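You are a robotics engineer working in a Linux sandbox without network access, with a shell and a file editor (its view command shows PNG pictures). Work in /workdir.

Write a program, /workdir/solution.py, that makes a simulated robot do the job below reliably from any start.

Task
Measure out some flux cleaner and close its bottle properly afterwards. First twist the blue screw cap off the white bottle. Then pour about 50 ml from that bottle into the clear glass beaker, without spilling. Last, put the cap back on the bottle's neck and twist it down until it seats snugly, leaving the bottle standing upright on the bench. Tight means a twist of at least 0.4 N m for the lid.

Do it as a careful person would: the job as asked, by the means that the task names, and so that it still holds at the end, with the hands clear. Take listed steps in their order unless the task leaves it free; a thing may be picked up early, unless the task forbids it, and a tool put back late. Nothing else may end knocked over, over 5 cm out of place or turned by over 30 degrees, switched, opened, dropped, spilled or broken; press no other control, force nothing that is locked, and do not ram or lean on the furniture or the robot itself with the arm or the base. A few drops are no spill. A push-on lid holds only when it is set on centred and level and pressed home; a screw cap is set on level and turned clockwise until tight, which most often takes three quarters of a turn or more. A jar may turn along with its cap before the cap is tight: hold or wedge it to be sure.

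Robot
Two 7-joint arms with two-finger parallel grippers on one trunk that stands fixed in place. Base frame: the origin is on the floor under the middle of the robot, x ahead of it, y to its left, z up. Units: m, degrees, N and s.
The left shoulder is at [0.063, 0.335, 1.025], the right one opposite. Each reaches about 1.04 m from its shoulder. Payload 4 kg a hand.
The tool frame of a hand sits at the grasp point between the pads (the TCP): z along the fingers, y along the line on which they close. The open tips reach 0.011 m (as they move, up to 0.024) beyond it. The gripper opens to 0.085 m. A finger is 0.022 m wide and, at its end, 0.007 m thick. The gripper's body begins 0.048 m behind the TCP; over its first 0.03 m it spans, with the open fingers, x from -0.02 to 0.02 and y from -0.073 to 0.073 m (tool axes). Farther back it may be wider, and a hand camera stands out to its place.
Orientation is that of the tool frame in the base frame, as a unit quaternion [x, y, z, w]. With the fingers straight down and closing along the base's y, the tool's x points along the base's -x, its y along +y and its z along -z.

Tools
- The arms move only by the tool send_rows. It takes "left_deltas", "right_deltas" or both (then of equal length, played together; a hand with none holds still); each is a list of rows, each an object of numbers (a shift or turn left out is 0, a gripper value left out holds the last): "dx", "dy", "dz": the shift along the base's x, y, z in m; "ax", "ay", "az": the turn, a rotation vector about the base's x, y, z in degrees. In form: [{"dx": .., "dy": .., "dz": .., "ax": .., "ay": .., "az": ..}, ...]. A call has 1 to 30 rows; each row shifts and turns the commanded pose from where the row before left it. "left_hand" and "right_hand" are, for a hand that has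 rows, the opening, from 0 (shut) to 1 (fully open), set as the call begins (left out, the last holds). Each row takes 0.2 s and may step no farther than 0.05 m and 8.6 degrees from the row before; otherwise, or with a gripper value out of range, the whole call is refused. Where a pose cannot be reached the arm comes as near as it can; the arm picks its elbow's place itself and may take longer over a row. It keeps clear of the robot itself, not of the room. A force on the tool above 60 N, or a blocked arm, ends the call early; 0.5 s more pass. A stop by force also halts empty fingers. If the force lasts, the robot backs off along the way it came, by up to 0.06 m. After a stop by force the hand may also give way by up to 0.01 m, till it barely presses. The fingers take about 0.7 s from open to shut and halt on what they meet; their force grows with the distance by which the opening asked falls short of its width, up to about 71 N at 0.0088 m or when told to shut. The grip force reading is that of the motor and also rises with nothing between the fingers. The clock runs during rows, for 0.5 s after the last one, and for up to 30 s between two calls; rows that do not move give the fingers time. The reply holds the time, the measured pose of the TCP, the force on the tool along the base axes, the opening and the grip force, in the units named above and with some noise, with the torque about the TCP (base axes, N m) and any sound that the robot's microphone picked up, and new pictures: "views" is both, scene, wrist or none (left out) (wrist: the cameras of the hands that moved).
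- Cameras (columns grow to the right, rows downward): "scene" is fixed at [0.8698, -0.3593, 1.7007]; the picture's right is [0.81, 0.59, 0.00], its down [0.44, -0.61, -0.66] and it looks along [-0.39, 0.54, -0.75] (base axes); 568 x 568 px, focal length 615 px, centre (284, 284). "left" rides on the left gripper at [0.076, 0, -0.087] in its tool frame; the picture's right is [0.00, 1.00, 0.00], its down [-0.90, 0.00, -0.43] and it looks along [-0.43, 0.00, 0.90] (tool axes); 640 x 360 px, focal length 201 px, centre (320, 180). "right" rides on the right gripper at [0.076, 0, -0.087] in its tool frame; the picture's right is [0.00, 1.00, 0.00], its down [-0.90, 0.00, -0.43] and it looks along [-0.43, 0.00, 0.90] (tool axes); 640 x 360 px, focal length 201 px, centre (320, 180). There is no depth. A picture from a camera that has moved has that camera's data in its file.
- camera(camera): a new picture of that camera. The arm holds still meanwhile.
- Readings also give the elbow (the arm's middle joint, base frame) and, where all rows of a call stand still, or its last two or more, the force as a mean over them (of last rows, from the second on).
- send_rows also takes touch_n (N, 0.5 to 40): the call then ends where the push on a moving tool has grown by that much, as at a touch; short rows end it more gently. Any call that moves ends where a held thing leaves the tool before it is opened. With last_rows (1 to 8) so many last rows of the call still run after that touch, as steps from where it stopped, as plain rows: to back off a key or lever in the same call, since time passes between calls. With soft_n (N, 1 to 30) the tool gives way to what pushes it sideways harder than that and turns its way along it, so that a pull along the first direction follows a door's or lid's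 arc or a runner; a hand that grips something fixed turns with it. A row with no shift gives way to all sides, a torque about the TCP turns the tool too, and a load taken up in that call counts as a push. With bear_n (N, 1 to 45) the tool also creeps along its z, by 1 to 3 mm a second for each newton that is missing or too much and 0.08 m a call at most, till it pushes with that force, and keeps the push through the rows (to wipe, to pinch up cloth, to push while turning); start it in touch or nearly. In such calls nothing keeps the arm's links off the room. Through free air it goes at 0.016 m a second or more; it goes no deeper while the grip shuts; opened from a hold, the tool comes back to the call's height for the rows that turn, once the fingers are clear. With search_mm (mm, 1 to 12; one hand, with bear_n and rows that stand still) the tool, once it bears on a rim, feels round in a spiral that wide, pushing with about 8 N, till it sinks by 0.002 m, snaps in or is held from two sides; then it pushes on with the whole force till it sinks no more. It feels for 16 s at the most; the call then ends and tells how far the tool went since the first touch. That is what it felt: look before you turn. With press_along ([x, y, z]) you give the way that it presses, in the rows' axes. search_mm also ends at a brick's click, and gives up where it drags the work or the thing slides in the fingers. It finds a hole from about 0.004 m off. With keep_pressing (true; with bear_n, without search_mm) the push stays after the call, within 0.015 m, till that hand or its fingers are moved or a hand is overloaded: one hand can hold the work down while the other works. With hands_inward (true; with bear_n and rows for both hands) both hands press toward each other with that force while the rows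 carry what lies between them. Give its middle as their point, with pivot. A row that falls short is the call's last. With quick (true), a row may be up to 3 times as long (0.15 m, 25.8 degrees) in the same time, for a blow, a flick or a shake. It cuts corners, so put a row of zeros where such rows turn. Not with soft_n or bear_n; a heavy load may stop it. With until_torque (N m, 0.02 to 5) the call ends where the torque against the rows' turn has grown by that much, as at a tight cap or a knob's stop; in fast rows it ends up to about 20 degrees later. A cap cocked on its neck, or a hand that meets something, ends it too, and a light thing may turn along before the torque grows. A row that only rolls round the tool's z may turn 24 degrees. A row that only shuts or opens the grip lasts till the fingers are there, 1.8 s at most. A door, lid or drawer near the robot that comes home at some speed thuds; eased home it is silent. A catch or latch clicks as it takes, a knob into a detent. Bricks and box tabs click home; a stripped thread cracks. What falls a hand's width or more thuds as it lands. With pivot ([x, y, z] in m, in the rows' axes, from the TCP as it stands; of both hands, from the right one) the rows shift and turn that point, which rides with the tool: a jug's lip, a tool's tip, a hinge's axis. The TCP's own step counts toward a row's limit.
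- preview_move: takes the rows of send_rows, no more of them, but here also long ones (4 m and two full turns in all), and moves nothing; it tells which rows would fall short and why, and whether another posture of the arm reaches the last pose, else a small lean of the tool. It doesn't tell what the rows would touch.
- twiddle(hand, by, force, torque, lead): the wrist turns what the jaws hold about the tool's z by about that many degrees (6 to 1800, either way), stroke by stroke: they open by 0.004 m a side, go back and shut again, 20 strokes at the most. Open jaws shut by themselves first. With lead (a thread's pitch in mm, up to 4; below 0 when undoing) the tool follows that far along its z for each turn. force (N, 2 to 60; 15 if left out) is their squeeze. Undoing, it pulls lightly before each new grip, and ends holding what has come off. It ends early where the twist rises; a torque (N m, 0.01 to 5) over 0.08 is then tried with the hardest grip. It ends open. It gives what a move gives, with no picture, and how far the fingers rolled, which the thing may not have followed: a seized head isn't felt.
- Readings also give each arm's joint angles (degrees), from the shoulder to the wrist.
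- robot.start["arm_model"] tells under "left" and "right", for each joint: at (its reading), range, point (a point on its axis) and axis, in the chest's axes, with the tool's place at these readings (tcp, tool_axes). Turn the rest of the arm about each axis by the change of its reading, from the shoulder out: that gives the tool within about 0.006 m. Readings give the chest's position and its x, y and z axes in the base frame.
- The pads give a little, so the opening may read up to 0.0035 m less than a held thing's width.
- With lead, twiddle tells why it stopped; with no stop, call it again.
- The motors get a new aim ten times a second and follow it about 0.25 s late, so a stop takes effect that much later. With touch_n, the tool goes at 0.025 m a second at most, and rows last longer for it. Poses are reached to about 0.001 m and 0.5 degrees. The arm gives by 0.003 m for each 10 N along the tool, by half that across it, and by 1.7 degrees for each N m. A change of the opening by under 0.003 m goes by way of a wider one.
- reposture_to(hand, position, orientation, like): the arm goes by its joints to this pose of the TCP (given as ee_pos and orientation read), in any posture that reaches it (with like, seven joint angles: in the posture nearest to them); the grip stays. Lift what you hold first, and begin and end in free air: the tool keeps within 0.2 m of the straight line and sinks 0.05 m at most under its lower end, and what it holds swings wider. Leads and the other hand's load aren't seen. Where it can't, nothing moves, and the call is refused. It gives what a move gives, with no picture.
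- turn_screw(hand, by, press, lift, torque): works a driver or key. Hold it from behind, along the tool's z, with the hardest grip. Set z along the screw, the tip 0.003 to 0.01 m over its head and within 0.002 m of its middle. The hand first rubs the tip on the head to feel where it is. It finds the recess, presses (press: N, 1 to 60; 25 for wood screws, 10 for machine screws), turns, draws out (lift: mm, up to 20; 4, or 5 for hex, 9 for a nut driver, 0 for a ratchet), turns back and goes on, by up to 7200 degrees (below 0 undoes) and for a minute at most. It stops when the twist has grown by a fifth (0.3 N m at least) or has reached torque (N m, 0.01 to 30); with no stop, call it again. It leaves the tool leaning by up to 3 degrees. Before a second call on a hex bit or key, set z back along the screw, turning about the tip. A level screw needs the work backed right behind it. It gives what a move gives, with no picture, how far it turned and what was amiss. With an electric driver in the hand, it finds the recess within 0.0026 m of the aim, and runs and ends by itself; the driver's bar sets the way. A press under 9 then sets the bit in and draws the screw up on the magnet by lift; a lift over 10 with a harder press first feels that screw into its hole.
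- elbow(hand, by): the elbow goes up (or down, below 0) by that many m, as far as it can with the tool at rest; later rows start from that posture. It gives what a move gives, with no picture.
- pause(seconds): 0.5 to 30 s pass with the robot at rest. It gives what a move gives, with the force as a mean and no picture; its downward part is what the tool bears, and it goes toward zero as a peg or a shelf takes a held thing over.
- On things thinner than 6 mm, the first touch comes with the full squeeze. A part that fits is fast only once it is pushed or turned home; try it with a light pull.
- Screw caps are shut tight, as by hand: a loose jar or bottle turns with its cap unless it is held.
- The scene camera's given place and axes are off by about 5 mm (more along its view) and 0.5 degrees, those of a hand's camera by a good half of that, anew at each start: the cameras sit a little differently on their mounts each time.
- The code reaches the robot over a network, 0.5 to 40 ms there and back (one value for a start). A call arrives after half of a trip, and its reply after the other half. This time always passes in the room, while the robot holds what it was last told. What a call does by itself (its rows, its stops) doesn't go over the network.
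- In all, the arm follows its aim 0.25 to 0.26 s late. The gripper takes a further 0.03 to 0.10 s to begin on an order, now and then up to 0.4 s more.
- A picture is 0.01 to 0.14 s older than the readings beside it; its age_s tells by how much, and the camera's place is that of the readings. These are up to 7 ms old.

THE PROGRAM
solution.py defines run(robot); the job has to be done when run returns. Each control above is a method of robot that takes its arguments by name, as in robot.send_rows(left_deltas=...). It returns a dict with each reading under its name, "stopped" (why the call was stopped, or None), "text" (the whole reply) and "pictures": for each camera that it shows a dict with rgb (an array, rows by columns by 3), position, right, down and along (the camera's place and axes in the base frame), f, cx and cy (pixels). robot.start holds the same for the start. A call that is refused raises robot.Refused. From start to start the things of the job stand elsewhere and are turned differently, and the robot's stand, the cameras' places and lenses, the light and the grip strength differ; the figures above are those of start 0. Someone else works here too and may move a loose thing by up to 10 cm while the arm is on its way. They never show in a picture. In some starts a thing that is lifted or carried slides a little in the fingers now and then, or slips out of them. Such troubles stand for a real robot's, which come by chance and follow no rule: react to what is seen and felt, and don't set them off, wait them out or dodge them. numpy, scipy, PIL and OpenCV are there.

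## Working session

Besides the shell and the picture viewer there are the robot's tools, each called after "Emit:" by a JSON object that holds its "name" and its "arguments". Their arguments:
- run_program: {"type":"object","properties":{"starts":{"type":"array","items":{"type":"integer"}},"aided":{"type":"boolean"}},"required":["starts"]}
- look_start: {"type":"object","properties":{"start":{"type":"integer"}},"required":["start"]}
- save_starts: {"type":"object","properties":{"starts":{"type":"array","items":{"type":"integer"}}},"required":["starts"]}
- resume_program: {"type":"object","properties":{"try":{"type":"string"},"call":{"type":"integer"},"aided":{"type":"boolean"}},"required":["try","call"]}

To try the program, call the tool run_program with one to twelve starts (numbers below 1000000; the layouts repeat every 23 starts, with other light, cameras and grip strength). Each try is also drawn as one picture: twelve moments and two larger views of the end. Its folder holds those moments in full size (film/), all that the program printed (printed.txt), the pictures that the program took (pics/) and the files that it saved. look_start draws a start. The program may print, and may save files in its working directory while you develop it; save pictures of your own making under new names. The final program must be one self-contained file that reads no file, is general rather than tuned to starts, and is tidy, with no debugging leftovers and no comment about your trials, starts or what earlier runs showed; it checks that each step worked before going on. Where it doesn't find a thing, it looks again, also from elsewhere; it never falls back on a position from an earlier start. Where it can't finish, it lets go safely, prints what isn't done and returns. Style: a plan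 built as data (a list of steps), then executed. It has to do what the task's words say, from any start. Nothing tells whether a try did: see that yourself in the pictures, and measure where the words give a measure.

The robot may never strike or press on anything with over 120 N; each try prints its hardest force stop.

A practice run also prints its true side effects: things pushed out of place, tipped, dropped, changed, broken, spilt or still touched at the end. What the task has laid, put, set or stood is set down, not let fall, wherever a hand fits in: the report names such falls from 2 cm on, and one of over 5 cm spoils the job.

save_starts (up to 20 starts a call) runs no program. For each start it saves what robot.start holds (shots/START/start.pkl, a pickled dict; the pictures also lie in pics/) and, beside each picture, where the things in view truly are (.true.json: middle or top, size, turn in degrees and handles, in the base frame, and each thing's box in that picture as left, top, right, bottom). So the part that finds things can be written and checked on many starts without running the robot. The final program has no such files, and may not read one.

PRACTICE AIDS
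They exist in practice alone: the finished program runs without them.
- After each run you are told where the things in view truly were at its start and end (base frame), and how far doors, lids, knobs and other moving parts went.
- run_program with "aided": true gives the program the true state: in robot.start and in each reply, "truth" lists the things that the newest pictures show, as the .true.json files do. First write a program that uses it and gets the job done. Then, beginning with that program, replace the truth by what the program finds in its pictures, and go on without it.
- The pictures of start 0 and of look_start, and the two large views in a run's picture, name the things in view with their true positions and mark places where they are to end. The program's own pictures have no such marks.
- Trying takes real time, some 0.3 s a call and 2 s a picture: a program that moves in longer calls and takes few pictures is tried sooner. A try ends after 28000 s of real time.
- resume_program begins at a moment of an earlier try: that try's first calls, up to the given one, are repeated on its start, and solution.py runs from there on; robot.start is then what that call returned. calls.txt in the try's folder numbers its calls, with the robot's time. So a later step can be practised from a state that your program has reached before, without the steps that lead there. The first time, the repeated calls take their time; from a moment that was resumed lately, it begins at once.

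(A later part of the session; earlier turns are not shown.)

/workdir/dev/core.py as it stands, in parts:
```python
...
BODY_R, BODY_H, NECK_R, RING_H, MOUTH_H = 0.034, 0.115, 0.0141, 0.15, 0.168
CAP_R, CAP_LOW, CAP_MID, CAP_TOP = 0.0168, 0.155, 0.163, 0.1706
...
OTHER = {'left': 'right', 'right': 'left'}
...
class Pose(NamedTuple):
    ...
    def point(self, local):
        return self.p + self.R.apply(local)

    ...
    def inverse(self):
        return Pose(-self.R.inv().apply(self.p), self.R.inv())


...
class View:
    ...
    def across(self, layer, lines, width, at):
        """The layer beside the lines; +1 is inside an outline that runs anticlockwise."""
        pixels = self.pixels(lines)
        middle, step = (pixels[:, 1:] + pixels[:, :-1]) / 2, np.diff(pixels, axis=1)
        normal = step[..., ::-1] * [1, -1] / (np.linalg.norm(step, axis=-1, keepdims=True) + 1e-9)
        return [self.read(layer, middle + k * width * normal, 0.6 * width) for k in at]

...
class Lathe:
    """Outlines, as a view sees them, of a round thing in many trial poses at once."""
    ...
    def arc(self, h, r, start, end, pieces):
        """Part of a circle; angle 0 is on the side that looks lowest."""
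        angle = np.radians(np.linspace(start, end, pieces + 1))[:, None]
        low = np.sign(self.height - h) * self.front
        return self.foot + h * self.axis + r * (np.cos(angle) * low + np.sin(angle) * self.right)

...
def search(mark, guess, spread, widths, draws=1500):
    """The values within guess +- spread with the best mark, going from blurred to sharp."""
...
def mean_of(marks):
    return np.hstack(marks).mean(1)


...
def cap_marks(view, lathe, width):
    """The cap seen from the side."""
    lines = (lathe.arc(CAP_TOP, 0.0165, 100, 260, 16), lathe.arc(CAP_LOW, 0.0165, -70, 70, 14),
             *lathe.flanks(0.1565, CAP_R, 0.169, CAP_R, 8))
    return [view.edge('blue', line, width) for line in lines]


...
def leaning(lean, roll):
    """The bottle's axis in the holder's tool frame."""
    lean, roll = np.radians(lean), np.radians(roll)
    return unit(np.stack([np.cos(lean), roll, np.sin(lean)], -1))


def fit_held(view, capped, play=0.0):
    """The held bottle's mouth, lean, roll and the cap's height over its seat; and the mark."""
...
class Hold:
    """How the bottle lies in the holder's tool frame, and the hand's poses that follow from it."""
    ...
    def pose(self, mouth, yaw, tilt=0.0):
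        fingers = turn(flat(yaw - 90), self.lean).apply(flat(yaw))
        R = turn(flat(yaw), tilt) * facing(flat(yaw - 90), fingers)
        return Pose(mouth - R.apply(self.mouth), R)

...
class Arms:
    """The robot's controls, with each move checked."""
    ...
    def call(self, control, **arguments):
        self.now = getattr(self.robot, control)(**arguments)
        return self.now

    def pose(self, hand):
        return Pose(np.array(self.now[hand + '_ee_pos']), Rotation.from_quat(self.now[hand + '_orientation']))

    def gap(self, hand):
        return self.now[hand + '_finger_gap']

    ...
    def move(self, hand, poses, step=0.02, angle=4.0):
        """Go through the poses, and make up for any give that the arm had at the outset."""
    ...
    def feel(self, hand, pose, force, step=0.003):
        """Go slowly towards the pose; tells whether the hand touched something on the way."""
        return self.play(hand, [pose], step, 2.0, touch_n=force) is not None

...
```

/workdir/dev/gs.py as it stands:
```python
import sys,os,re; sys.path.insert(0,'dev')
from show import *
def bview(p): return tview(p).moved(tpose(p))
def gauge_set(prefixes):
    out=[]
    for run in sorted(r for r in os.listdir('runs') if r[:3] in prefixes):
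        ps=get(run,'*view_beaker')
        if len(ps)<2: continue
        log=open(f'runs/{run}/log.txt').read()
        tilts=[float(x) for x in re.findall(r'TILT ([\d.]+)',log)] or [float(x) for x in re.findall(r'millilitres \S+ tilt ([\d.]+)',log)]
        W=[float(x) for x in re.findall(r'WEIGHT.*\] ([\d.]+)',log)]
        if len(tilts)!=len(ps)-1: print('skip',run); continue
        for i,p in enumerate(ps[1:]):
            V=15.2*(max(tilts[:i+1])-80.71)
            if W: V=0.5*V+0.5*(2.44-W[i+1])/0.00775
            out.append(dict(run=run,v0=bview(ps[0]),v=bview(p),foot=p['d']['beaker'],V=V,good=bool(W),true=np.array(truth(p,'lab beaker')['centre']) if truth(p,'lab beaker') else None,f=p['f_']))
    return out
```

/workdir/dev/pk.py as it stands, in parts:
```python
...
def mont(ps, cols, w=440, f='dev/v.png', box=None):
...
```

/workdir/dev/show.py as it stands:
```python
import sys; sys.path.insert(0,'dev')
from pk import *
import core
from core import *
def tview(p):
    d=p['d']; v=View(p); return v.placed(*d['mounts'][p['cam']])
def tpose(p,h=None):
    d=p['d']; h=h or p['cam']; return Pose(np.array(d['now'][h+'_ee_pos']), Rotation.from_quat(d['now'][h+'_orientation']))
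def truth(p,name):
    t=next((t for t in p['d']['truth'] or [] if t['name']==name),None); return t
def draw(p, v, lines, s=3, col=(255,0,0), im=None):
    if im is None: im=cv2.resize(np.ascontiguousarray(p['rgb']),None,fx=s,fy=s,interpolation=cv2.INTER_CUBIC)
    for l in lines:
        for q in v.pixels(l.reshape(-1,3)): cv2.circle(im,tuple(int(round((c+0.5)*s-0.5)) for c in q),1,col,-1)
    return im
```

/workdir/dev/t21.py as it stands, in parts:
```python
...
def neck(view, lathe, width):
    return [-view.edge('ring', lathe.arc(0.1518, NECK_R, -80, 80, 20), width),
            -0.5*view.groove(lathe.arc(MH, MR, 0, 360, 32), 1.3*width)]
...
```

Emit:
{"name": "run_program", "arguments": {"starts": [14,15,16,17], "aided": true}}

```text
start 14: the program ran to its end; ended at 322 s after 145 calls; force stops 0; side effects: none; picture: runs/016_start14/film.png
truly, at the start (base frame, m): flux cleaner bottle middle [0.772, 0.113, 0.984], turned 98.0 degrees; lab beaker middle [0.928, 0.052, 0.947], turned 89.0 degrees
truly, at the end (base frame, m): flux cleaner bottle middle [0.772, 0.114, 0.984], turned 99.0 degrees; lab beaker middle [0.928, 0.052, 0.947], turned 89.0 degrees; lid middle [0.772, 0.114, 1.063], turned -170.0 degrees; steel parts dish middle [0.76, -0.061, 0.921], turned -90.0 degrees; lot card middle [0.71, 0.37, 0.9], turned -93.0 degrees
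truly, parts that move: flux cleaner spray bottle trigger turns from 0 (shut) to 20 (open) degrees: -0 at the start, -0 to -0 on the way, -0 at the end; right side bench drawer slides from 0 (shut) to 415 (open) mm: 0 at the start, 0 to 0 on the way, 0 at the end
Done: about 52 ml poured, cap tight, bottle standing.

start 15: the program ran to its end; ended at 368 s after 152 calls; force stops 0; side effects: none; picture: runs/016_start15/film.png
truly, at the start (base frame, m): flux cleaner bottle middle [0.645, 0.147, 0.984], turned 61.0 degrees; lab beaker middle [0.801, 0.002, 0.947], turned 154.0 degrees; lid middle [0.645, 0.147, 1.063], turned 61.0 degrees
truly, at the end (base frame, m): flux cleaner bottle middle [0.646, 0.149, 0.984], turned 55.0 degrees; lab beaker middle [0.801, 0.002, 0.947], turned 154.0 degrees; lid middle [0.646, 0.149, 1.063], turned 148.0 degrees; lot card middle [0.71, 0.32, 0.9], turned -93.0 degrees
truly, parts that move: left side bench drawer slides from 0 (shut) to 415 (open) mm: 0 at the start, 0 to 0 on the way, 0 at the end; parts scale tare button slides from 0 (shut) to 2 (open) mm: -0 at the start, -0 to -0 on the way, -0 at the end; flux cleaner spray bottle trigger turns from 0 (shut) to 20 (open) degrees: -0 at the start, -0 to -0 on the way, -0 at the end; right side bench drawer slides from 0 (shut) to 415 (open) mm: 0 at the start, 0 to 0 on the way, 0 at the end
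Done: about 54 ml poured, cap tight, bottle standing.

start 16: the program ran to its end; ended at 481 s after 267 calls; force stops 0; side effects: none; picture: runs/016_start16/film.png
truly, at the start (base frame, m): flux cleaner bottle middle [0.985, 0.02, 0.984], turned 170.0 degrees; lab beaker middle [0.842, 0.113, 0.947], turned -80.0 degrees
truly, at the end (base frame, m): flux cleaner bottle middle [0.983, 0.02, 0.984], turned 166.0 degrees; lab beaker middle [0.842, 0.113, 0.947], turned -80.0 degrees; steel parts dish middle [0.886, -0.17, 0.921], turned -90.0 degrees; lid middle [0.727, 0.204, 0.908], turned 155.0 degrees; flux cleaner spray bottle trigger middle [1.186, 0.241, 1.08], turned to -0.0 degrees (shut 0.0, open 20.0); flux cleaner spray bottle middle [1.186, 0.21, 1.012], turned -90.0 degrees
truly, parts that move: flux cleaner spray bottle trigger turns from 0 (shut) to 20 (open) degrees: -0 at the start, -0 to -0 on the way, -0 at the end; right side bench drawer slides from 0 (shut) to 415 (open) mm: 0 at the start, 0 to 0 on the way, 0 at the end; left side bench drawer slides from 0 (shut) to 415 (open) mm: 0 at the start, 0 to 0 on the way, 0 at the end
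Not done: screw the cap back on (the cap did not go onto the neck).

start 17: the program ran to its end; ended at 347 s after 130 calls; force stops 0; side effects: none; picture: runs/016_start17/film.png
truly, at the start (base frame, m): flux cleaner bottle middle [0.812, 0.227, 0.984], turned 55.0 degrees; lab beaker middle [0.681, 0.06, 0.947], turned 143.0 degrees
truly, at the end (base frame, m): flux cleaner bottle middle [0.812, 0.227, 0.984], turned 65.0 degrees; lab beaker middle [0.681, 0.06, 0.947], turned 143.0 degrees; lid middle [0.812, 0.227, 1.063], turned 152.0 degrees; lot card middle [0.71, 0.32, 0.9], turned -93.0 degrees; ink pad middle [0.94, 0.35, 0.908], turned -90.0 degrees; flux cleaner spray bottle trigger middle [1.06, 0.281, 1.08], turned to -0.0 degrees (shut 0.0, open 20.0); lot card middle [0.71, 0.48, 0.9], turned -88.0 degrees; flux cleaner spray bottle middle [1.06, 0.25, 1.012], turned -90.0 degrees; rubber stamp middle [0.91, 0.48, 0.939], turned -90.0 degrees; steel parts dish middle [0.76, -0.129, 0.921], turned -90.0 degrees; marker pen middle [0.72, -0.45, 0.909], turned -70.0 degrees
truly, parts that move: flux cleaner spray bottle trigger turns from 0 (shut) to 20 (open) degrees: -0 at the start, -0 to -0 on the way, -0 at the end; left side bench drawer slides from 0 (shut) to 415 (open) mm: 0 at the start, 0 to 0 on the way, 0 at the end; parts scale tare button slides from 0 (shut) to 2 (open) mm: -0 at the start, -0 to -0 on the way, -0 at the end
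Done: about 54 ml poured, cap tight, bottle standing.
```

```bash
cd /workdir; for r in runs/016*; do echo == $r; grep -E "milli|TILT| tilt [0-9.]+$|poured|TROUBLE|IN HAND|MOVED|twiddle|heard|fit_loose" $r/log.txt | cut -c1-150; done
```

```text
== runs/016_start14
26 39.2 take_bottle send_rows  flux IN HAND [-3.9 -0.2 -0.9] tilt 0;  
43 82.2 take_cap_off/twist twiddle  lid IN HAND [-1.8  0.2 18. ] tilt 22; it has come off its thread and is still held ['fingers rolled: -301.0', 'str
    66 tilt 82.35
    67 tilt 82.71
    67 tilt 82.71
    67 tilt 82.71
    68 tilt 82.78
    70 dose TILT 82.78345562895926 asked 82.67 true ml 31.5
    74 millilitres 31.784919271087432 model 31.7 rim 0.51/0.52 peak 0.50
    74 measure poured 31.7
    80 tilt 83.73
    81 tilt 83.66
    82 tilt 84.09
    82 tilt 84.09
    83 tilt 84.09
    85 dose TILT 84.09172765544015 asked 83.99 true ml 51.4
    88 millilitres 55.60515742365644 model 51.6 rim 0.52/0.52 peak 0.37
    88 measure poured 51.6
    102 fit_loose_cap seen [12.69  2.67 -4.42] q 0.18 true [13.1   1.57 -2.75] mouth x 78
    109 fit_loose_cap seen [12.87 -0.1   4.37] q 0.14 true [13.76 -0.01  4.16] mouth x 78
    116 fit_loose_cap seen [3.06 0.07 0.17] q 0.16 true [ 3.46  1.31 -0.62] mouth x 78
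122 284.2 tighten/twist twiddle  the twist at the wrist rose to the torque asked for ['fingers rolled: 249.0', 'strokes: 4']
== runs/016_start15
22 37.1 take_bottle send_rows  flux IN HAND [-4.7 -0.1 -2.1] tilt 0;  
38 79.8 take_cap_off/twist twiddle  lid IN HAND [ 1.7  0.2 16.8] tilt 21; it has come off its thread and is still held ['fingers rolled: -301.0', 'str
    62 tilt 82.21
    63 tilt 82.46
    64 tilt 83.15
    64 tilt 83.15
    65 tilt 83.18
    67 dose TILT 83.1836254400101 asked 82.67 true ml 37.6
68 170.8 pour/view_beaker send_rows  flux IN HAND [-7.9  0.3 -4.1] tilt 60;  
    70 millilitres 31.62382948630057 model 37.8 rim 0.52/0.53 peak 0.52
    71 measure poured 35.6
73 205.8 pour/dose send_rows  flux IN HAND [-9.9  0.2 -5.7] tilt 72;  
    77 tilt 83.62
    78 tilt 84.38
    78 tilt 84.38
    78 tilt 84.38
    79 tilt 84.38
    81 dose TILT 84.37919113936465 asked 84.13 true ml 55.8
    84 millilitres 47.96342575701685 model 53.8 rim 0.52/0.53 peak 0.52
    84 measure poured 53.8
    96 fit_loose_cap seen [12.79  0.12 -4.33] q 0.17 true [12.45  0.42 -5.4 ] mouth x 71
    103 fit_loose_cap seen [12.76  1.56  4.03] q 0.18 true [13.04  1.48  3.49] mouth x 71
    110 fit_loose_cap seen [12.45 -0.28 -1.01] q 0.18 true [13.47 -0.   -0.88] mouth x 71
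    117 fit_loose_cap seen [12.81  0.66  1.44] q 0.18 true [13.2   0.91  1.74] mouth x 71
    124 fit_loose_cap seen [ 3.11 -0.46  0.59] q 0.17 true [3.64 0.32 0.36] mouth x 71
130 329.8 tighten/twist twiddle  the twist at the wrist rose to the torque asked for ['fingers rolled: 249.0', 'strokes: 4']
== runs/016_start16
23 37.4 take_bottle send_rows  flux IN HAND [-4.8 -0.2 -0.8] tilt 0;  
29 52.1 present/carry send_rows  flux IN HAND [-8.5 -0.3 -0.7] tilt 2;  
42 87.8 take_cap_off/twist twiddle  lid IN HAND [-1.1 -0.5 15.1] tilt 22; it has come off its thread and is still held ['fingers rolled: -301.0', 'str
52 115.3 go_to_beaker/carry send_rows  flux IN HAND [-12.3   0.   -1.2] tilt 2;  
    67 tilt 82.06
    68 tilt 82.50
    69 tilt 82.50
    70 tilt 83.16
    71 tilt 83.16
    73 dose TILT 83.16386175057767 asked 82.67 true ml 37.3
    76 millilitres 30.405046273204874 model 37.5 rim 0.57/0.53 peak 0.59
    77 measure poured 34.4
    82 tilt 83.50
    83 tilt 84.14
    83 tilt 84.14
    83 tilt 84.14
    84 tilt 84.15
    86 dose TILT 84.14815013969921 asked 84.19 true ml 52.3
    89 millilitres 48.742915787675024 model 49.4 rim 0.56/0.53 peak 0.49
    89 measure poured 49.4
93 246.3 recap/present send_rows  flux IN HAND [-16.4  -0.2  -3. ] tilt 22;  
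96 250.8 recap/bring_capper send_rows  lid IN HAND [-0.4 -0.7  7.5] tilt 22;  
    104 fit_loose_cap seen [13.04  1.09 -2.45] q 0.15 true [12.37  0.31 -2.36] mouth x 66
108 264.8 recap/set_cap_on send_rows  lid IN HAND [-0.9 -0.4  4.6] tilt 22;  
    111 fit_loose_cap seen [12.52 -1.48  6.82] q 0.14 true [13.33 -1.38  3.33] mouth x 66
    118 fit_loose_cap seen [13.2   1.98 -3.05] q 0.13 true [13.31  0.84 -2.18] mouth x 66
    125 fit_loose_cap seen [13.4  -0.26 -0.88] q 0.14 true [12.08 -1.29  0.24] mouth x 66
    132 fit_loose_cap seen [13.17 -0.19  0.14] q 0.14 true [12.91 -0.87  1.4 ] mouth x 66
    140 fit_loose_cap seen [12.92 -0.28 -1.04] q 0.14 true [12.49 -0.18 -0.27] mouth x 66
    147 fit_loose_cap seen [13.42 -0.3  -1.27] q 0.14 true [12.7  -0.76  0.32] mouth x 66
148 312.5 recap/set_cap_on send_rows  lid IN HAND [-0.9 -0.  -0. ] tilt 22;  
151 315.1 recap/set_cap_on send_rows  lid IN HAND [-1.2  0.1 -3. ] tilt 22;  
    154 fit_loose_cap seen [11.51  0.36 -0.17] q 0.13 true [11.47 -0.1   0.99] mouth x 66
    161 fit_loose_cap seen [12.87 -0.81 -2.2 ] q 0.15 true [12.79 -1.31 -0.69] mouth x 66
    169 fit_loose_cap seen [10.69 -1.46  6.6 ] q 0.15 true [13.27 -1.9   3.67] mouth x 66
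    177 fit_loose_cap seen [11.62 -0.02 -1.01] q 0.15 true [13.    0.61 -2.23] mouth x 66
    184 fit_loose_cap seen [13.06  0.57 -1.78] q 0.14 true [13.11  0.47 -1.14] mouth x 66
    191 fit_loose_cap seen [13.28 -0.88 -3.29] q 0.14 true [13.62 -1.02 -0.97] mouth x 66
    199 fit_loose_cap seen [10.81 -1.19  7.76] q 0.15 true [12.64 -0.53  5.2 ] mouth x 66
    206 fit_loose_cap seen [10.93  1.02 -2.56] q 0.15 true [12.76  0.66 -3.94] mouth x 66
    213 fit_loose_cap seen [13.35  1.08 -6.83] q 0.13 true [13.71  0.52 -6.24] mouth x 66
    220 fit_loose_cap seen [12.39 -1.55  8.  ] q 0.15 true [13.17 -1.93  5.11] mouth x 66
    227 fit_loose_cap seen [13.31 -0.49 -6.3 ] q 0.14 true [13.44 -1.39 -3.72] mouth x 66
    234 fit_loose_cap seen [10.74  0.93  5.74] q 0.16 true [12.88  1.29  3.15] mouth x 66
!!! TROUBLE 235 Trouble ('the cap did not go onto the neck',) ['recap', 'set_cap_on'] [-1.5, 34.1, 5.3, 49.0, -17.4, 82.0, 125.5] [22.5, 58.0, -31.8, 
== runs/016_start17
23 36.3 take_bottle send_rows  flux IN HAND [-4.5 -0.  -0.6] tilt 0;  
39 107.3 take_cap_off/twist twiddle  lid IN HAND [ 0.2 -0.6 15.7] tilt 22; it has come off its thread and is still held ['fingers rolled: -391.0', 'st
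    62 tilt 82.38
    63 tilt 82.68
    63 tilt 82.68
    63 tilt 82.68
    64 tilt 82.68
    66 dose TILT 82.68323266980072 asked 82.67 true ml 30.0
    69 millilitres 34.968959634621896 model 30.1 rim 0.57/0.60 peak 0.60
    69 measure poured 30.1
    74 tilt 83.28
    75 tilt 84.25
    75 tilt 84.25
    75 tilt 84.25
    76 tilt 84.25
    78 dose TILT 84.24935500381862 asked 83.99 true ml 53.8
    81 millilitres 64.86721582824661 model 54.0 rim 0.54/0.60 peak 0.35
    82 measure poured 54.0
88 262.4 recap/bring_capper send_rows  lid IN HAND [ 0.3  0.4 11.9] tilt 22;  
    94 fit_loose_cap seen [12.63  0.14 -2.08] q 0.25 true [13.57  0.36 -4.41] mouth x 77
    101 fit_loose_cap seen [ 3.13 -0.13  1.84] q 0.21 true [3.09 0.76 1.45] mouth x 77
107 303.9 tighten/twist twiddle  the twist at the wrist rose to the torque asked for ['fingers rolled: 251.0', 'strokes: 3']
114 320.2 put_bottle_down/carry send_rows  flux IN HAND [-5.6 -0.4 -3. ] tilt 1;  
```

```bash
cd /workdir && cat > dev/t29.py <<'E'
from gs import *
ps=get('016_start16','*see_cap')
ps=[ps[i] for i in (0,1,3,4,5,7,9,13)]
mont(ps,4,w=400,box=(170,0,470,300))
E
python dev/t29.py; sed -n '/^96 /,/^161/p' runs/016_start16/log.txt | sed 's/the force on the tool changed.*/touch/' | cut -c1-170 | head -60
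```

```text
96 250.8 recap/bring_capper send_rows  lid IN HAND [-0.4 -0.7  7.5] tilt 22;  
    97 bring_capper [2.3, 29.5, 17.9, 45.0, -24.7, 90.6, 128.0]
    99 fit_held mouth [ 65.57  -0.04 -23.25] lean -14.1 roll -0.1 lift 0.0 q 0.53 err [ 0.33  0.94 -0.44] gap 0.0649
102 259.5 recap/set_cap_on send_rows  stopped in row 18 (left hand): touch
    104 fit_loose_cap seen [13.04  1.09 -2.45] q 0.15 true [12.37  0.31 -2.36] mouth x 66
    104 see_cap 13.0 cap [ 0.53 -0.44  7.72]
    107 fit_held mouth [ 65.58  -0.06 -23.28] lean -14.2 roll -0.1 lift 0.0 q 0.50 err [-0.55 -0.05 -0.74] gap 0.0649
108 264.8 recap/set_cap_on send_rows  lid IN HAND [-0.9 -0.4  4.6] tilt 22;  
109 268.1 recap/set_cap_on send_rows  stopped in row 14 (left hand): touch
    111 fit_loose_cap seen [12.52 -1.48  6.82] q 0.14 true [13.33 -1.38  3.33] mouth x 66
    111 see_cap 12.5 cap [-2.95  0.51  4.17]
    114 fit_held mouth [ 65.65  -0.04 -23.44] lean -14.4 roll -0.0 lift 0.0 q 0.50 err [ 0.8   0.12 -0.72] gap 0.0649
116 276.4 recap/set_cap_on send_rows  stopped in row 12 (left hand): touch
    118 fit_loose_cap seen [13.2   1.98 -3.05] q 0.13 true [13.31  0.84 -2.18] mouth x 66
    118 see_cap 13.2 cap [ 0.86 -0.56  4.25]
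    121 fit_held mouth [ 65.59  -0.06 -23.28] lean -14.1 roll -0.1 lift 0.0 q 0.51 err [0.15 0.42 0.  ] gap 0.0649
123 284.6 recap/set_cap_on send_rows  stopped in row 12 (left hand): touch
    125 fit_loose_cap seen [13.4  -0.26 -0.88] q 0.14 true [12.08 -1.29  0.24] mouth x 66
    125 see_cap 13.4 cap [ 1.35 -0.75  3.72]
    128 fit_held mouth [ 65.6   -0.03 -23.29] lean -14.2 roll -0.0 lift 0.0 q 0.52 err [ 0.02  0.02 -0.56] gap 0.0649
130 292.7 recap/set_cap_on send_rows  stopped in row 11 (left hand): touch
    132 fit_loose_cap seen [13.17 -0.19  0.14] q 0.14 true [12.91 -0.87  1.4 ] mouth x 66
    132 see_cap 13.2 cap [ 1.28 -0.72  3.99]
    136 fit_held mouth [ 65.66  -0.03 -23.42] lean -14.4 roll 0.0 lift 0.0 q 0.52 err [ 0.46 -0.18 -0.35] gap 0.0649
138 301.6 recap/set_cap_on send_rows  stopped in row 12 (left hand): touch
    140 fit_loose_cap seen [12.92 -0.28 -1.04] q 0.14 true [12.49 -0.18 -0.27] mouth x 66
    140 see_cap 12.9 cap [ 0.75 -0.54  4.18]
    143 fit_held mouth [ 65.6   -0.06 -23.3 ] lean -14.2 roll -0.1 lift 0.0 q 0.52 err [-0.11  0.25 -0.4 ] gap 0.0649
145 309.8 recap/set_cap_on send_rows  stopped in row 11 (left hand): touch
    147 fit_loose_cap seen [13.42 -0.3  -1.27] q 0.14 true [12.7  -0.76  0.32] mouth x 66
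    147 see_cap 13.4 cap [ 1.58 -0.7   4.05]
148 312.5 recap/set_cap_on send_rows  lid IN HAND [-0.9 -0.  -0. ] tilt 22;  
    150 fit_held mouth [ 65.65  -0.03 -23.41] lean -14.4 roll 0.0 lift 0.0 q 0.52 err [ 0.46  0.14 -0.28] gap 0.0649
151 315.1 recap/set_cap_on send_rows  lid IN HAND [-1.2  0.1 -3. ] tilt 22;  
152 319.3 recap/set_cap_on send_rows  stopped in row 18 (left hand): touch
    154 fit_loose_cap seen [11.51  0.36 -0.17] q 0.13 true [11.47 -0.1   0.99] mouth x 66
    154 see_cap 11.5 cap [ 1.13 -0.51 -4.17]
    157 fit_held mouth [ 65.73  -0.04 -23.54] lean -14.6 roll -0.0 lift 0.0 q 0.50 err [-0.05 -0.17 -0.1 ] gap 0.0649
159 327.3 recap/set_cap_on send_rows  stopped in row 12 (left hand): touch
    161 fit_loose_cap seen [12.87 -0.81 -2.2 ] q 0.15 true [12.79 -1.31 -0.69] mouth x 66
    161 see_cap 12.9 cap [ 0.88 -0.62 -3.86]
    164 fit_held mouth [ 65.59  -0.06 -23.29] lean -14.1 roll -0.1 lift 0.0 q 0.50 err [ 0.33  0.16 -0.51] gap 0.0649
167 336.1 recap/set_cap_on send_rows  stopped in row 11 (left hand): touch
    169 fit_loose_cap seen [10.69 -1.46  6.6 ] q 0.15 true [13.27 -1.9   3.67] mouth x 66
    169 see_cap 10.7 cap [-3.25  0.47 -1.53]
    173 fit_held mouth [ 65.72  -0.06 -23.52] lean -14.5 roll -0.0 lift 0.0 q 0.51 err [ 0.35 -0.17 -0.66] gap 0.0649
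175 345.5 recap/set_cap_on send_rows  stopped in row 14 (left hand): touch
    177 fit_loose_cap seen [11.62 -0.02 -1.01] q 0.15 true [13.    0.61 -2.23] mouth x 66
    177 see_cap 11.6 cap [-1.56  0.06 -2.4 ]
    180 fit_held mouth [ 65.6   -0.08 -23.25] lean -14.1 roll -0.1 lift 0.0 q 0.50 err [ 0.18  0.43 -0.23] gap 0.0649
182 353.6 recap/set_cap_on send_rows  stopped in row 13 (left hand): touch
    184 fit_loose_cap seen [13.06  0.57 -1.78] q 0.14 true [13.11  0.47 -1.14] mouth x 66
    184 see_cap 13.1 cap [ 0.52 -0.3  -3.61]
    187 fit_held mouth [ 65.64  -0.04 -23.37] lean -14.3 roll 0.0 lift 0.0 q 0.50 err [ 0.38  0.43 -0.11] gap 0.0649
189 361.9 recap/set_cap_on send_rows  stopped in row 12 (left hand): touch
    191 fit_loose_cap seen [13.28 -0.88 -3.29] q 0.14 true [13.62 -1.02 -0.97] mouth x 66
    191 see_cap 13.3 cap [ 0.71 -0.36 -3.83]
    194 fit_held mouth [ 65.6   -0.09 -23.25] lean -14.2 roll -0.1 lift 0.0 q 0.49 err [ 0.22 -0.48 -0.38] gap 0.0649
197 371.1 recap/set_cap_on send_rows  stopped in row 13 (left hand): touch
    199 fit_loose_cap seen [10.81 -1.19  7.76] q 0.15 true [12.64 -0.53  5.2 ] mouth x 66
```

View /workdir/dev/v.png

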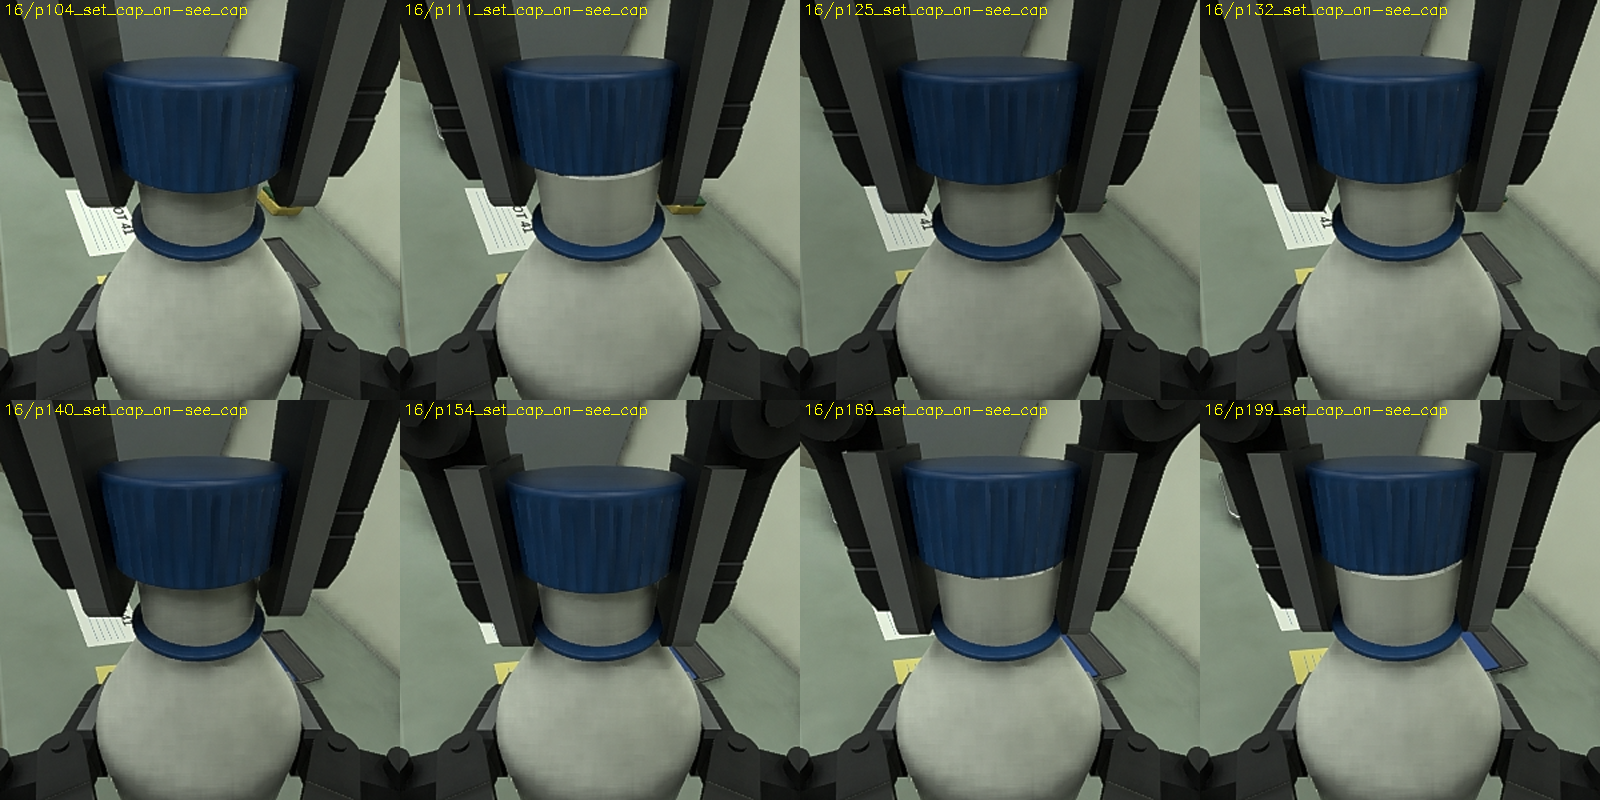

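```bash
cd /workdir && cat > dev/sw.py <<'E'

np.set_printoptions(suppress=True, linewidth=220, precision=2)
def run(robot):
    a=Arms(robot); C,H='left','right'
    if a.gap('left')>0.05: C,H=H,C
    P0=a.pose(C); H0=a.pose(H)
    def rep(tag):
        T={t['name']:np.array(t['centre']) for t in a.now.get('truth',[])}
        d=P0.inverse().point(a.pose(C).p)*1000; h=P0.R.inv().apply(a.pose(H).p-H0.p)*1000
        print(tag,'rel',d-h,'holder',h,'F',P0.R.inv().apply(a.now[C+'_ft_force']),'true',P0.R.inv().apply(T['lid']-T['flux cleaner bottle'])*1000+[0,0,79],(a.now['stopped'] or '')[:40] if 'stopped' in a.now else '')
    def sweep(x,y,n,bear):
        s=P0.R.apply([x/1000,y/1000,0])/n
        a.call('send_rows',**{C+'_deltas':[dict(dx=s[0],dy=s[1],dz=s[2])]*n},bear_n=bear); rep(f'{x} {y}')
    rep('start')
    sweep(0,0,5,2)
    sweep(0,1,5,2)
    for k in range(7): sweep(SG*0.8,0,4,2)
SG=-1
E
cat dev/core.py dev/sw.py > solution.py; cat runs/016_start16/calls.txt | sed -n 100,106p
```

```text
100 254.6 s send_rows
101 255.3 s send_rows
102 259.5 s send_rows
103 260.5 s pause
104 260.5 s camera
105 262.2 s send_rows
106 263.2 s pause
```

Emit:
{"name": "resume_program", "arguments": {"try": "016_start16", "call": 103, "aided": true}}

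```text
start 16: the program ran to its end; ended at 273 s after 9 calls; force stops 0; side effects: wash is still touched; wash/cap is still touched; picture: runs/017_start16/film.png
truly, at the start (base frame, m): flux cleaner bottle middle [0.985, 0.02, 0.984], turned 170.0 degrees; lab beaker middle [0.842, 0.113, 0.947], turned -80.0 degrees
truly, at the end (base frame, m): flux cleaner bottle middle [0.709, 0.28, 1.055], turned -163.0 degrees; lab beaker middle [0.842, 0.113, 0.947], turned -80.0 degrees; lid middle [0.681, 0.303, 1.139], turned -167.0 degrees; lot card middle [0.76, 0.37, 0.9], turned -93.0 degrees; lot card middle [0.76, 0.53, 0.9], turned -88.0 degrees; ink pad middle [0.99, 0.4, 0.908], turned -90.0 degrees; left side bench drawer middle [0.837, 0.454, 0.778], slid to 0.0 (shut 0.0, open 0.415)
truly, parts that move: right side bench drawer slides from 0 (shut) to 415 (open) mm: 0 at the start, 0 to 0 on the way, 0 at the end; left side bench drawer slides from 0 (shut) to 415 (open) mm: 0 at the start, 0 to 0 on the way, 0 at the end
start rel [0. 0. 0.] holder [0. 0. 0.] F [-0.63 -0.17 -0.16] true [  2.    -0.68 -12.38] 
0 0 rel [-0.05  0.24  0.23] holder [-0.14  0.36  1.36] F [ 0.84 -1.23 -2.82] true [  1.16  -0.6  -13.52] 
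0 1 rel [0.01 0.96 0.58] holder [-0.04  0.16  0.04] F [-0.73 -1.41 -1.93] true [  1.63   0.58 -12.9 ] 
-0.8 0 rel [-0.49  1.68  0.39] holder [-0.42  0.04  0.4 ] F [ 0.68  0.21 -2.87] true [  1.63   0.58 -12.9 ] 
-0.8 0 rel [-0.58  1.8   0.55] holder [-0.28  0.    0.21] F [ 0.59 -1.17 -2.1 ] true [  0.76   1.03 -13.11] 
-0.8 0 rel [-1.56  2.24  0.77] holder [-0.45 -0.37  0.57] F [ 0.85 -0.2  -2.05] true [ -1.47   1.13 -13.21] 
-0.8 0 rel [-2.95  1.97  0.73] holder [-0.44 -0.13  0.58] F [ 1.55  0.15 -2.28] true [ -1.97   0.32 -12.9 ] 
-0.8 0 rel [-3.14  1.89  0.87] holder [-0.69  0.25  0.52] F [ 1.7   0.71 -2.18] true [ -1.47   1.13 -13.21] 
-0.8 0 rel [-4.65  2.32  0.87] holder [-0.52 -0.44  0.27] F [ 1.01  0.25 -1.26] true [ -2.83   0.77 -13.11] 
-0.8 0 rel [-4.95  2.58  0.75] holder [-0.74  0.17  0.56] F [ 1.67 -1.84 -1.8 ] true [ -3.73   1.59 -12.39]
```

```bash
cd /workdir && cat > dev/sw.py <<'E'

np.set_printoptions(suppress=True, linewidth=220, precision=1)
def run(robot):
    a=Arms(robot); C,H='left','right'
    if a.gap('left')>0.05: C,H=H,C
    rng=np.random.default_rng(1)
    P0=a.pose(C); H0=a.pose(H)
    def true():
        T={t['name']:np.array(t['centre']) for t in a.now.get('truth',[])}
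        return P0.R.inv().apply(T['lid']-T['flux cleaner bottle'])*1000+[0,0,79]
    def rel(): return (P0.inverse().point(a.pose(C).p)-P0.R.inv().apply(a.pose(H).p-H0.p))*1000
    def at(r): return Pose(P0.point(np.asarray(r)/1000)+a.pose(H).p-H0.p,P0.R)
    centre=-true()*[1,1,0]; print('centre',centre)
    for trial,(bear,stepmm) in enumerate([(3,0.5)]*4+[(2,0.35)]*3+[(5,0.6)]*3):
        off=np.r_[rng.choice([-1,1])*rng.uniform(1.2,2.8),rng.uniform(-0.8,0.8),0]
        a.move(C,[at(rel()*[1,1,0]+[0,0,-6])],0.004); a.move(C,[at(centre+off+[0,0,-5])],0.004)
        a.feel(C,at(centre+off+[0,0,14]),3.5,0.0015)
        r0=rel(); out=f'bear {bear} off {off[:2]} landed {(r0-centre)}'
        if r0[2]>4: print(out,'direct'); continue
        t=np.linspace(0,1,2000); ph=t*2*np.pi*4; path=np.c_[3.6*t*np.cos(ph),2.4*t*np.sin(ph),0*t]
        L=np.r_[0,np.cumsum(np.linalg.norm(np.diff(path,axis=0),axis=1))]
        pts=path[np.searchsorted(L,np.arange(0,L[-1],stepmm))]+(centre+off)
        for k in range(0,len(pts)-1,12):
            seg=pts[k:k+13].copy(); steps=np.diff(seg,axis=0); steps=steps+0.5*((seg[0]-rel())*[1,1,0])/len(steps)
            rows=[dict(zip(('dx','dy','dz'),P0.R.apply(s/1000).tolist())) for s in steps]
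            a.call('send_rows',**{C+'_deltas':rows},bear_n=bear)
            r=rel(); out+=f' | {r-centre}'
            if r[2]-r0[2]>2: out+=f' IN F{P0.R.inv().apply(a.now[C+"_ft_force"])} true {true()}'; break
        print(out)
E
cat dev/core.py dev/sw.py > solution.py; cat runs/016_start14/calls.txt | sed -n 99,103p
```

```text
99 217.9 s send_rows
100 220.7 s send_rows
101 221.7 s pause
102 221.7 s camera
103 223.4 s send_rows
```

Emit:
{"name": "resume_program", "arguments": {"try": "016_start14", "call": 101, "aided": true}}

```text
start 14: the program ran to its end; ended at 418 s after 85 calls; force stops 0; side effects: wash is still touched; wash/cap is still touched; picture: runs/018_start14/film.png
truly, at the start (base frame, m): flux cleaner bottle middle [0.772, 0.113, 0.984], turned 98.0 degrees; lab beaker middle [0.928, 0.052, 0.947], turned 89.0 degrees
truly, at the end (base frame, m): flux cleaner bottle middle [0.718, 0.276, 1.035], turned 125.0 degrees; lab beaker middle [0.928, 0.052, 0.947], turned 89.0 degrees; lid middle [0.686, 0.289, 1.12], turned 127.0 degrees; lot card middle [0.71, 0.37, 0.9], turned -93.0 degrees; ink pad middle [0.94, 0.4, 0.908], turned -90.0 degrees; lot card middle [0.71, 0.53, 0.9], turned -88.0 degrees; left side bench drawer middle [0.787, 0.454, 0.778], slid to 0.0 (shut 0.0, open 0.415); rubber stamp middle [0.91, 0.53, 0.939], turned -90.0 degrees; flux cleaner spray bottle middle [1.06, 0.319, 1.012], turned -90.0 degrees; flux cleaner spray bottle trigger middle [1.06, 0.35, 1.08], turned to -0.0 degrees (shut 0.0, open 20.0); steel parts dish middle [0.76, -0.061, 0.921], turned -90.0 degrees
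truly, parts that move: left side bench drawer slides from 0 (shut) to 415 (open) mm: 0 at the start, 0 to 0 on the way, 0 at the end; right side bench drawer slides from 0 (shut) to 415 (open) mm: 0 at the start, 0 to 0 on the way, 0 at the end; flux cleaner spray bottle trigger turns from 0 (shut) to 20 (open) degrees: -0 at the start, -0 to -0 on the way, -0 at the end
centre [-2.2  1.8  0. ]
bear 3 off [-2.7 -0.6] landed [-3.8 -0.1 -0.1] | [-3.6 -0.3 -0.2] | [-2.9 -0.3  0.1] | [-3.2 -0.7  0.1] | [-1.  -1.4  0.3] | [-3.3 -0.3  7.1] IN F[ 5.2  1.5 -2.9] true [-1.9 -0.3 -6.2]
bear 3 off [ 2.7 -0.3] landed [ 2.6  0.  -0.3] | [ 2.4  0.1 -0.1] | [ 2.8  0.  -0.1] | [ 1.6 -0.4  0.1] | [ 3.9 -0.3 -0.2] | [ 2.8 -0.7  0.1] | [ 2.5 -1.1  0.4] | [ 4.  -0.8  0. ]
bear 3 off [ 2.5 -0.1] landed [1.8 0.7 0.1] | [ 1.4  0.6 -0.1] | [2.3 0.4 0.2] | [1.7 0.1 0.2] | [ 4.5 -0.3  0. ] | [ 1.8 -0.3  0.1] | [ 1.6 -1.7 -0. ] | [ 3.9 -0.9 -0.1]
bear 3 off [-2.1 -0.8] landed [-1.6 -0.3  9.5] direct
bear 2 off [ 2.1 -0.3] landed [ 2.5 -0.7  0.1] | [ 1.7 -0.8 -0.2] | [ 0.5 -1.1  0.2] | [ 2.8  1.1 -0.2] | [-0.4 -1.1  0.1] | [ 3.8 -1.5  0.1] | [ 3.4  1.6 -0.2] | [-1.5  0.1  0.1] | [ 1.7 -2.3 -0. ] | [ 5.2 -1.  -0.1] | [ 5.2 -1.  -0.1]
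bear 2 off [ 2.5 -0.3] landed [ 2.  -0.3  0. ] | [2.1 0.1 0.2] | [ 2.1 -1.2  0.2] | [3.  1.  0.2] | [-0.1 -0.9  0.1] | [2.  0.4 0.4] | [ 4.6  0.6 -0.2] | [-0.3  0.3 -0. ] | [ 0.2 -0.9  0.2] | [ 2.3  0.4 -0.2] | [ 9.2 -2.  -0.1]
bear 2 off [-1.4 -0.2] landed [-1.4 -0.6  0.1] | [-1.6  0.1  0.3] | [-2.1 -0.7  0.3] | [-0.9  0.1  0.1] | [-3.3 -1.   2.5] IN F[0.3 0.2 0.1] true [ -1.4  -0.9 -10.2]
bear 5 off [-1.5 -0.4] landed [-1.8 -1.8 -0. ] | [-2.  -1.6  0.5] | [-2.  -0.5  0.3] | [-1.8 -0.8  0.2] | [-2.3 -0.1  0.2] | [-1.8 -0.2  9.5] IN F[-4.1 -0.7 -2. ] true [-1.5 -0.4 -2.9]
bear 5 off [-1.6 -0. ] landed [-1.8 -0.5  9.4] direct
bear 5 off [2.8 0.7] landed [2.6 0.7 0.3] | [ 2.   0.7 -0.2] | [2.2 0.9 0.1] | [ 2.5  0.3 -0. ] | [1.9 0.7 0.2] | [2.5 0.2 0.3] | [3.3 0.5 0.3]
```

```bash
cd /workdir; cat > dev/t31.py <<'E'
from gs import *
import glob,pickle
np.set_printoptions(suppress=True,precision=1,linewidth=200)
def fit2(view,neck,lean_span):
    frame=np.array([neck.axis,[0,1,0],np.cross(neck.axis,[0,1,0])])
    def mark(t,w):
        axes=leaning(neck.lean+t[:,3],0*t[:,3]); mid=neck.mouth+(CAP_MID-MOUTH_H)*neck.axis+t[:,:3]@frame
        lathe=Lathe(view,mid-CAP_MID*axes,axes)
        i,m,o=view.across('grey',lathe.arc(0.17,0.0161,-50,50,20),w*1.5,(1,0,-1))
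        return mean_of(cap_marks(view,lathe,w)+[0.25*np.tanh((2*m-i-o)/0.08)])
    t,q=search(mark,[0.008,0,0,0],[0.008,0.004,0.008,lean_span],(4,2,1),3000)
    return neck.mouth+(CAP_MID-MOUTH_H)*neck.axis+t[:3]@frame,t,q
out=[]
for r in ('016_start14','016_start15','016_start16','016_start17','015_start11','015_start12','015_start13','015_start10'):
    p0=get(r,'set_cap_on-see_held')[-1]; mouth,lean,_,_,q=fit_held(tview(p0),False); neck=Hold(mouth,lean); print(r,mouth*1000,round(lean,1))
    for p in (get(r,'*see_cap','H')+get(r,'*cap_shows_on_neck'))[:11]:
        H=p['d']['H']; C=OTHER[H]; v=tview(p); PH,PC=tpose(p),tpose(p,C)
        loc=lambda x: PC.inverse().point(PH.point(x))*1000
        m0,t0,q0=fit2(v,neck,0); m1,t1,q1=fit2(v,neck,10)
        true=PC.inverse().point(np.array(truth(p,'lid')['centre']))*1000
        ax=PC.R.inv().apply(PH.R.apply(neck.axis))
        print(p['f_'].split('/')[-1][:4],'mouth',loc(neck.mouth),'level',loc(m0),round(t0[0]*1000,1),round(q0,3),'free',loc(m1),round(t1[0]*1000,1),round(t1[3],1),round(q1,3),'true',true,'tilt',np.degrees(ax[:2]))
        out.append(dict(r=r,p=p,neck=neck,true=true))
pickle.dump(out,open('dev/caps.pkl','wb'))
E
python dev/t31.py
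```

```text
016_start14 [ 78.2   0.5 -18.8] -11.8
p102 mouth [-3.6  0.9 26.1] level [ 0.7 -1.8 18.4] 12.7 0.18 free [-4.4 -0.6 19.2] 11.9 -3.6 0.179 true [-1.3  0.4 18.1] tilt [-0.3 -0.2]
p109 mouth [ 3.7 -1.4 25.8] level [-0.7 -1.3 18. ] 12.8 0.149 free [-0.5 -1.3 17.9] 12.9 -0.1 0.15 true [-1.7 -0.3 17.6] tilt [0.3 0.1]
p116 mouth [-1.2 -0.2 16.3] level [-1.4 -0.3 18.3] 3.1 0.158 free [-1.4 -0.3 18.2] 3.1 -0.1 0.158 true [-1.3 -0.5 17.8] tilt [-0.2  0. ]
016_start15 [ 70.9   0.6 -28.2] -16.2
p096 mouth [-3.1  0.1 25. ] level [ 1.   0.  17.1] 12.9 0.151 free [ 1.1  0.  17.4] 12.6 1.5 0.182 true [ 2.2  0.2 17.2] tilt [0.4 0.1]
p103 mouth [ 4.7  1.3 25.2] level [ 0.6 -0.2 17.4] 12.7 0.167 free [ 0.7 -0.2 17.7] 12.5 1.3 0.188 true [ 1.2 -0.  17.3] tilt [ 0.4 -0.2]
p110 mouth [ 0.3 -0.3 24.8] level [ 1.3 -0.1 17.3] 12.5 0.18 free [ 1.4 -0.1 17.4] 12.4 0.6 0.186 true [ 1.8 -0.5 16.7] tilt [-0.1 -0.4]
p117 mouth [ 2.5  0.7 25.2] level [ 1.   0.  17.3] 12.8 0.169 free [ 1.2 -0.  17.6] 12.6 1.4 0.194 true [ 1.1  0.  17. ] tilt [ 0.5 -0.1]
p124 mouth [ 1.2 -0.6 15.4] level [ 0.6 -0.1 17.3] 3.1 0.175 free [ 0.9 -0.2 17.5] 2.9 1.8 0.198 true [ 1.5 -0.3 17.1] tilt [0.3 0.2]
016_start16 [ 65.6  -0.1 -23.2] -14.1
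p104 mouth [-1.9  0.7 15.8] level [ 0.6 -0.4  7.7] 13.1 0.146 free [-1.   0.  10.5] 10.2 9.9 0.179 true [-0.4  0.1  8.2] tilt [-0.2 -0.2]
p111 mouth [ 3.8 -0.9 11.7] level [-2.9  0.5  4.2] 12.5 0.137 free [-1.7  0.5  6.2] 10.5 8.3 0.18 true [-0.1  0.2  4. ] tilt [ 0.3 -0.3]
p118 mouth [-2.4  1.4 12.6] level [ 0.7 -0.6  4.4] 13.2 0.138 free [-1.3  0.   7.4] 10.2 9.6 0.189 true [-0.2  0.1  4.5] tilt [-0.3  0.3]
p125 mouth [ 0.3 -1.  12.1] level [ 1.  -0.5  3.8] 13.3 0.134 free [-1.6  0.3  6.6] 10.5 8.7 0.188 true [-0.3 -0.1  4.9] tilt [ 0.4 -0.1]
p132 mouth [ 1.4 -0.9 12.2] level [ 0.4 -0.3  4.2] 13.0 0.137 free [-1.2  0.3  6.8] 10.4 8.8 0.184 true [-0.4 -0.1  4.9] tilt [-0.1  0. ]
p140 mouth [-0.4 -0.8 12.2] level [ 0.7 -0.5  4.3] 12.9 0.157 free [-1.2  0.2  7.1] 10.1 9.5 0.188 true [-0.2 -0.2  4.8] tilt [-0.5 -0.2]
p147 mouth [ 0.2 -1.  12.5] level [ 1.7 -0.7  4. ] 13.4 0.14 free [-1.   0.2  6.8] 10.7 8.7 0.187 true [-0.3 -0.3  4.9] tilt [0.1 0.1]
p154 mouth [ 0.8 -0.1  2.4] level [ 1.1 -0.6 -4. ] 11.5 0.136 free [-1.8  0.3 -0.7] 8.2 9.8 0.182 true [-0.5 -0.1 -3.5] tilt [-0.1  0.1]
p161 mouth [-1.5 -1.4  4.2] level [ 0.9 -0.7 -3.7] 12.9 0.163 free [-1.4  0.2 -0.6] 9.8 9.9 0.185 true [-0.5 -0.3 -2.9] tilt [-0.9 -0.4]
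p169 mouth [ 3.2 -1.   4.2] level [-3.2  0.5 -1.5] 10.7 0.149 free [-0.6 -0.2 -1.6] 10.8 8.5 0.188 true [-0.9  0.5 -3.6] tilt [0.3 0.1]
p177 mouth [-2.9  0.1  4.4] level [ 0.6 -0.6 -3.9] 13.3 0.14 free [-1.3 -0.  -0.9] 10.3 9.6 0.194 true [-0.2 -0.2 -3.4] tilt [-0.2 -0.2]
016_start17 [ 76.8  -0.1 -20.8] -12.8
p094 mouth [-2.9  0.4 20.2] level [-1.   0.3 12.7] 12.5 0.252 free [ 0.5  0.5 12.2] 13.0 1.3 0.279 true [ 0.5 -0.4 12.1] tilt [-0.3  0.1]
p101 mouth [ 1.4  0.3 10.3] level [-0.5  0.4 12.2] 3.1 0.209 free [-1.7  0.6 15.2] 0.2 9.9 0.226 true [-0.2 -0.2 12. ] tilt [-0.5  0.1]
015_start11 [ 62.3   0.  -36.1] -20.5
p116 mouth [-1.7 -0.1 17.5] level [ 0.7  0.2 10.2] 12.2 0.177 free [ 0.5  0.2 10.2] 12.2 -0.8 0.187 true [-0.2 -0.  10.2] tilt [-1.9  0.1]
p121 mouth [-0.8  0.   8.9] level [ 0.   0.1 10.8] 3.1 0.174 free [ 0.4  0.1 10.7] 3.1 0.9 0.184 true [-0.7 -0.2  9.7] tilt [-1.5  0.1]
015_start12 [ 62.    0.1 -36.9] -20.8
p103 mouth [-5.1 -0.3 14.3] level [-0.3 -0.   6.6] 12.5 0.169 free [ 0.1 -0.3  6.4] 12.8 0.9 0.179 true [-0.6  0.2  5.9] tilt [-1.2  0.2]
p108 mouth [-2.9  0.4 14.3] level [0.1 0.1 6.6] 12.6 0.173 free [0.2 0.  6.6] 12.6 0.5 0.18 true [-0.4  0.3  5.8] tilt [-1.2  0.2]
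p113 mouth [-4.8  0.3 14.3] level [-0.3 -0.1  6.5] 12.7 0.174 free [-0.1 -0.2  6.5] 12.7 0.7 0.184 true [-1.1 -0.   6.6] tilt [-1.1 -0.3]
p118 mouth [-3.5 -1.5 14.6] level [ 0.  -0.2  7. ] 12.5 0.178 free [ 0.1 -0.2  6.9] 12.6 0.4 0.181 true [-1.  -0.5  6.6] tilt [-1.2 -0.5]
p123 mouth [-2.1 -0.8 14.4] level [-0.1 -0.   6.8] 12.6 0.18 free [ 0.  -0.1  6.7] 12.6 0.3 0.181 true [-0.8 -0.   6.3] tilt [-1.4 -0.2]
p128 mouth [-6.4 -0.1 14.5] level [-0.5  0.   6.8] 12.6 0.167 free [-0.3 -0.2  6.6] 12.7 0.7 0.173 true [-1.1  0.2  6.4] tilt [-1.1  0.3]
p133 mouth [ 0.1 -0.1  5.1] level [-0.7 -0.   7.3] 2.8 0.174 free [-0.1 -0.1  7. ] 3.1 1.3 0.194 true [-1.2  0.2  6.5] tilt [-0.6 -0. ]
015_start13 [ 77.   -0.5 -17.7] -12.0
p110 mouth [-0.   0.4 14.9] level [-0.4 -0.1 16.7] 3.2 0.157 free [-2.4  0.3 18.4] 1.5 5.7 0.158 true [-1.6  0.1 16.2] tilt [-0. -0.]
015_start10 [ 63.9  -0.2 -30.8] -14.7
p112 mouth [-0.4  0.2 15.1] level [-0.9  0.2 16.9] 3.2 0.184 free [-0.9  0.3 17.3] 2.8 1.6 0.195 true [-1.4 -0.1 16.8] tilt [-0.2  0.2]
```

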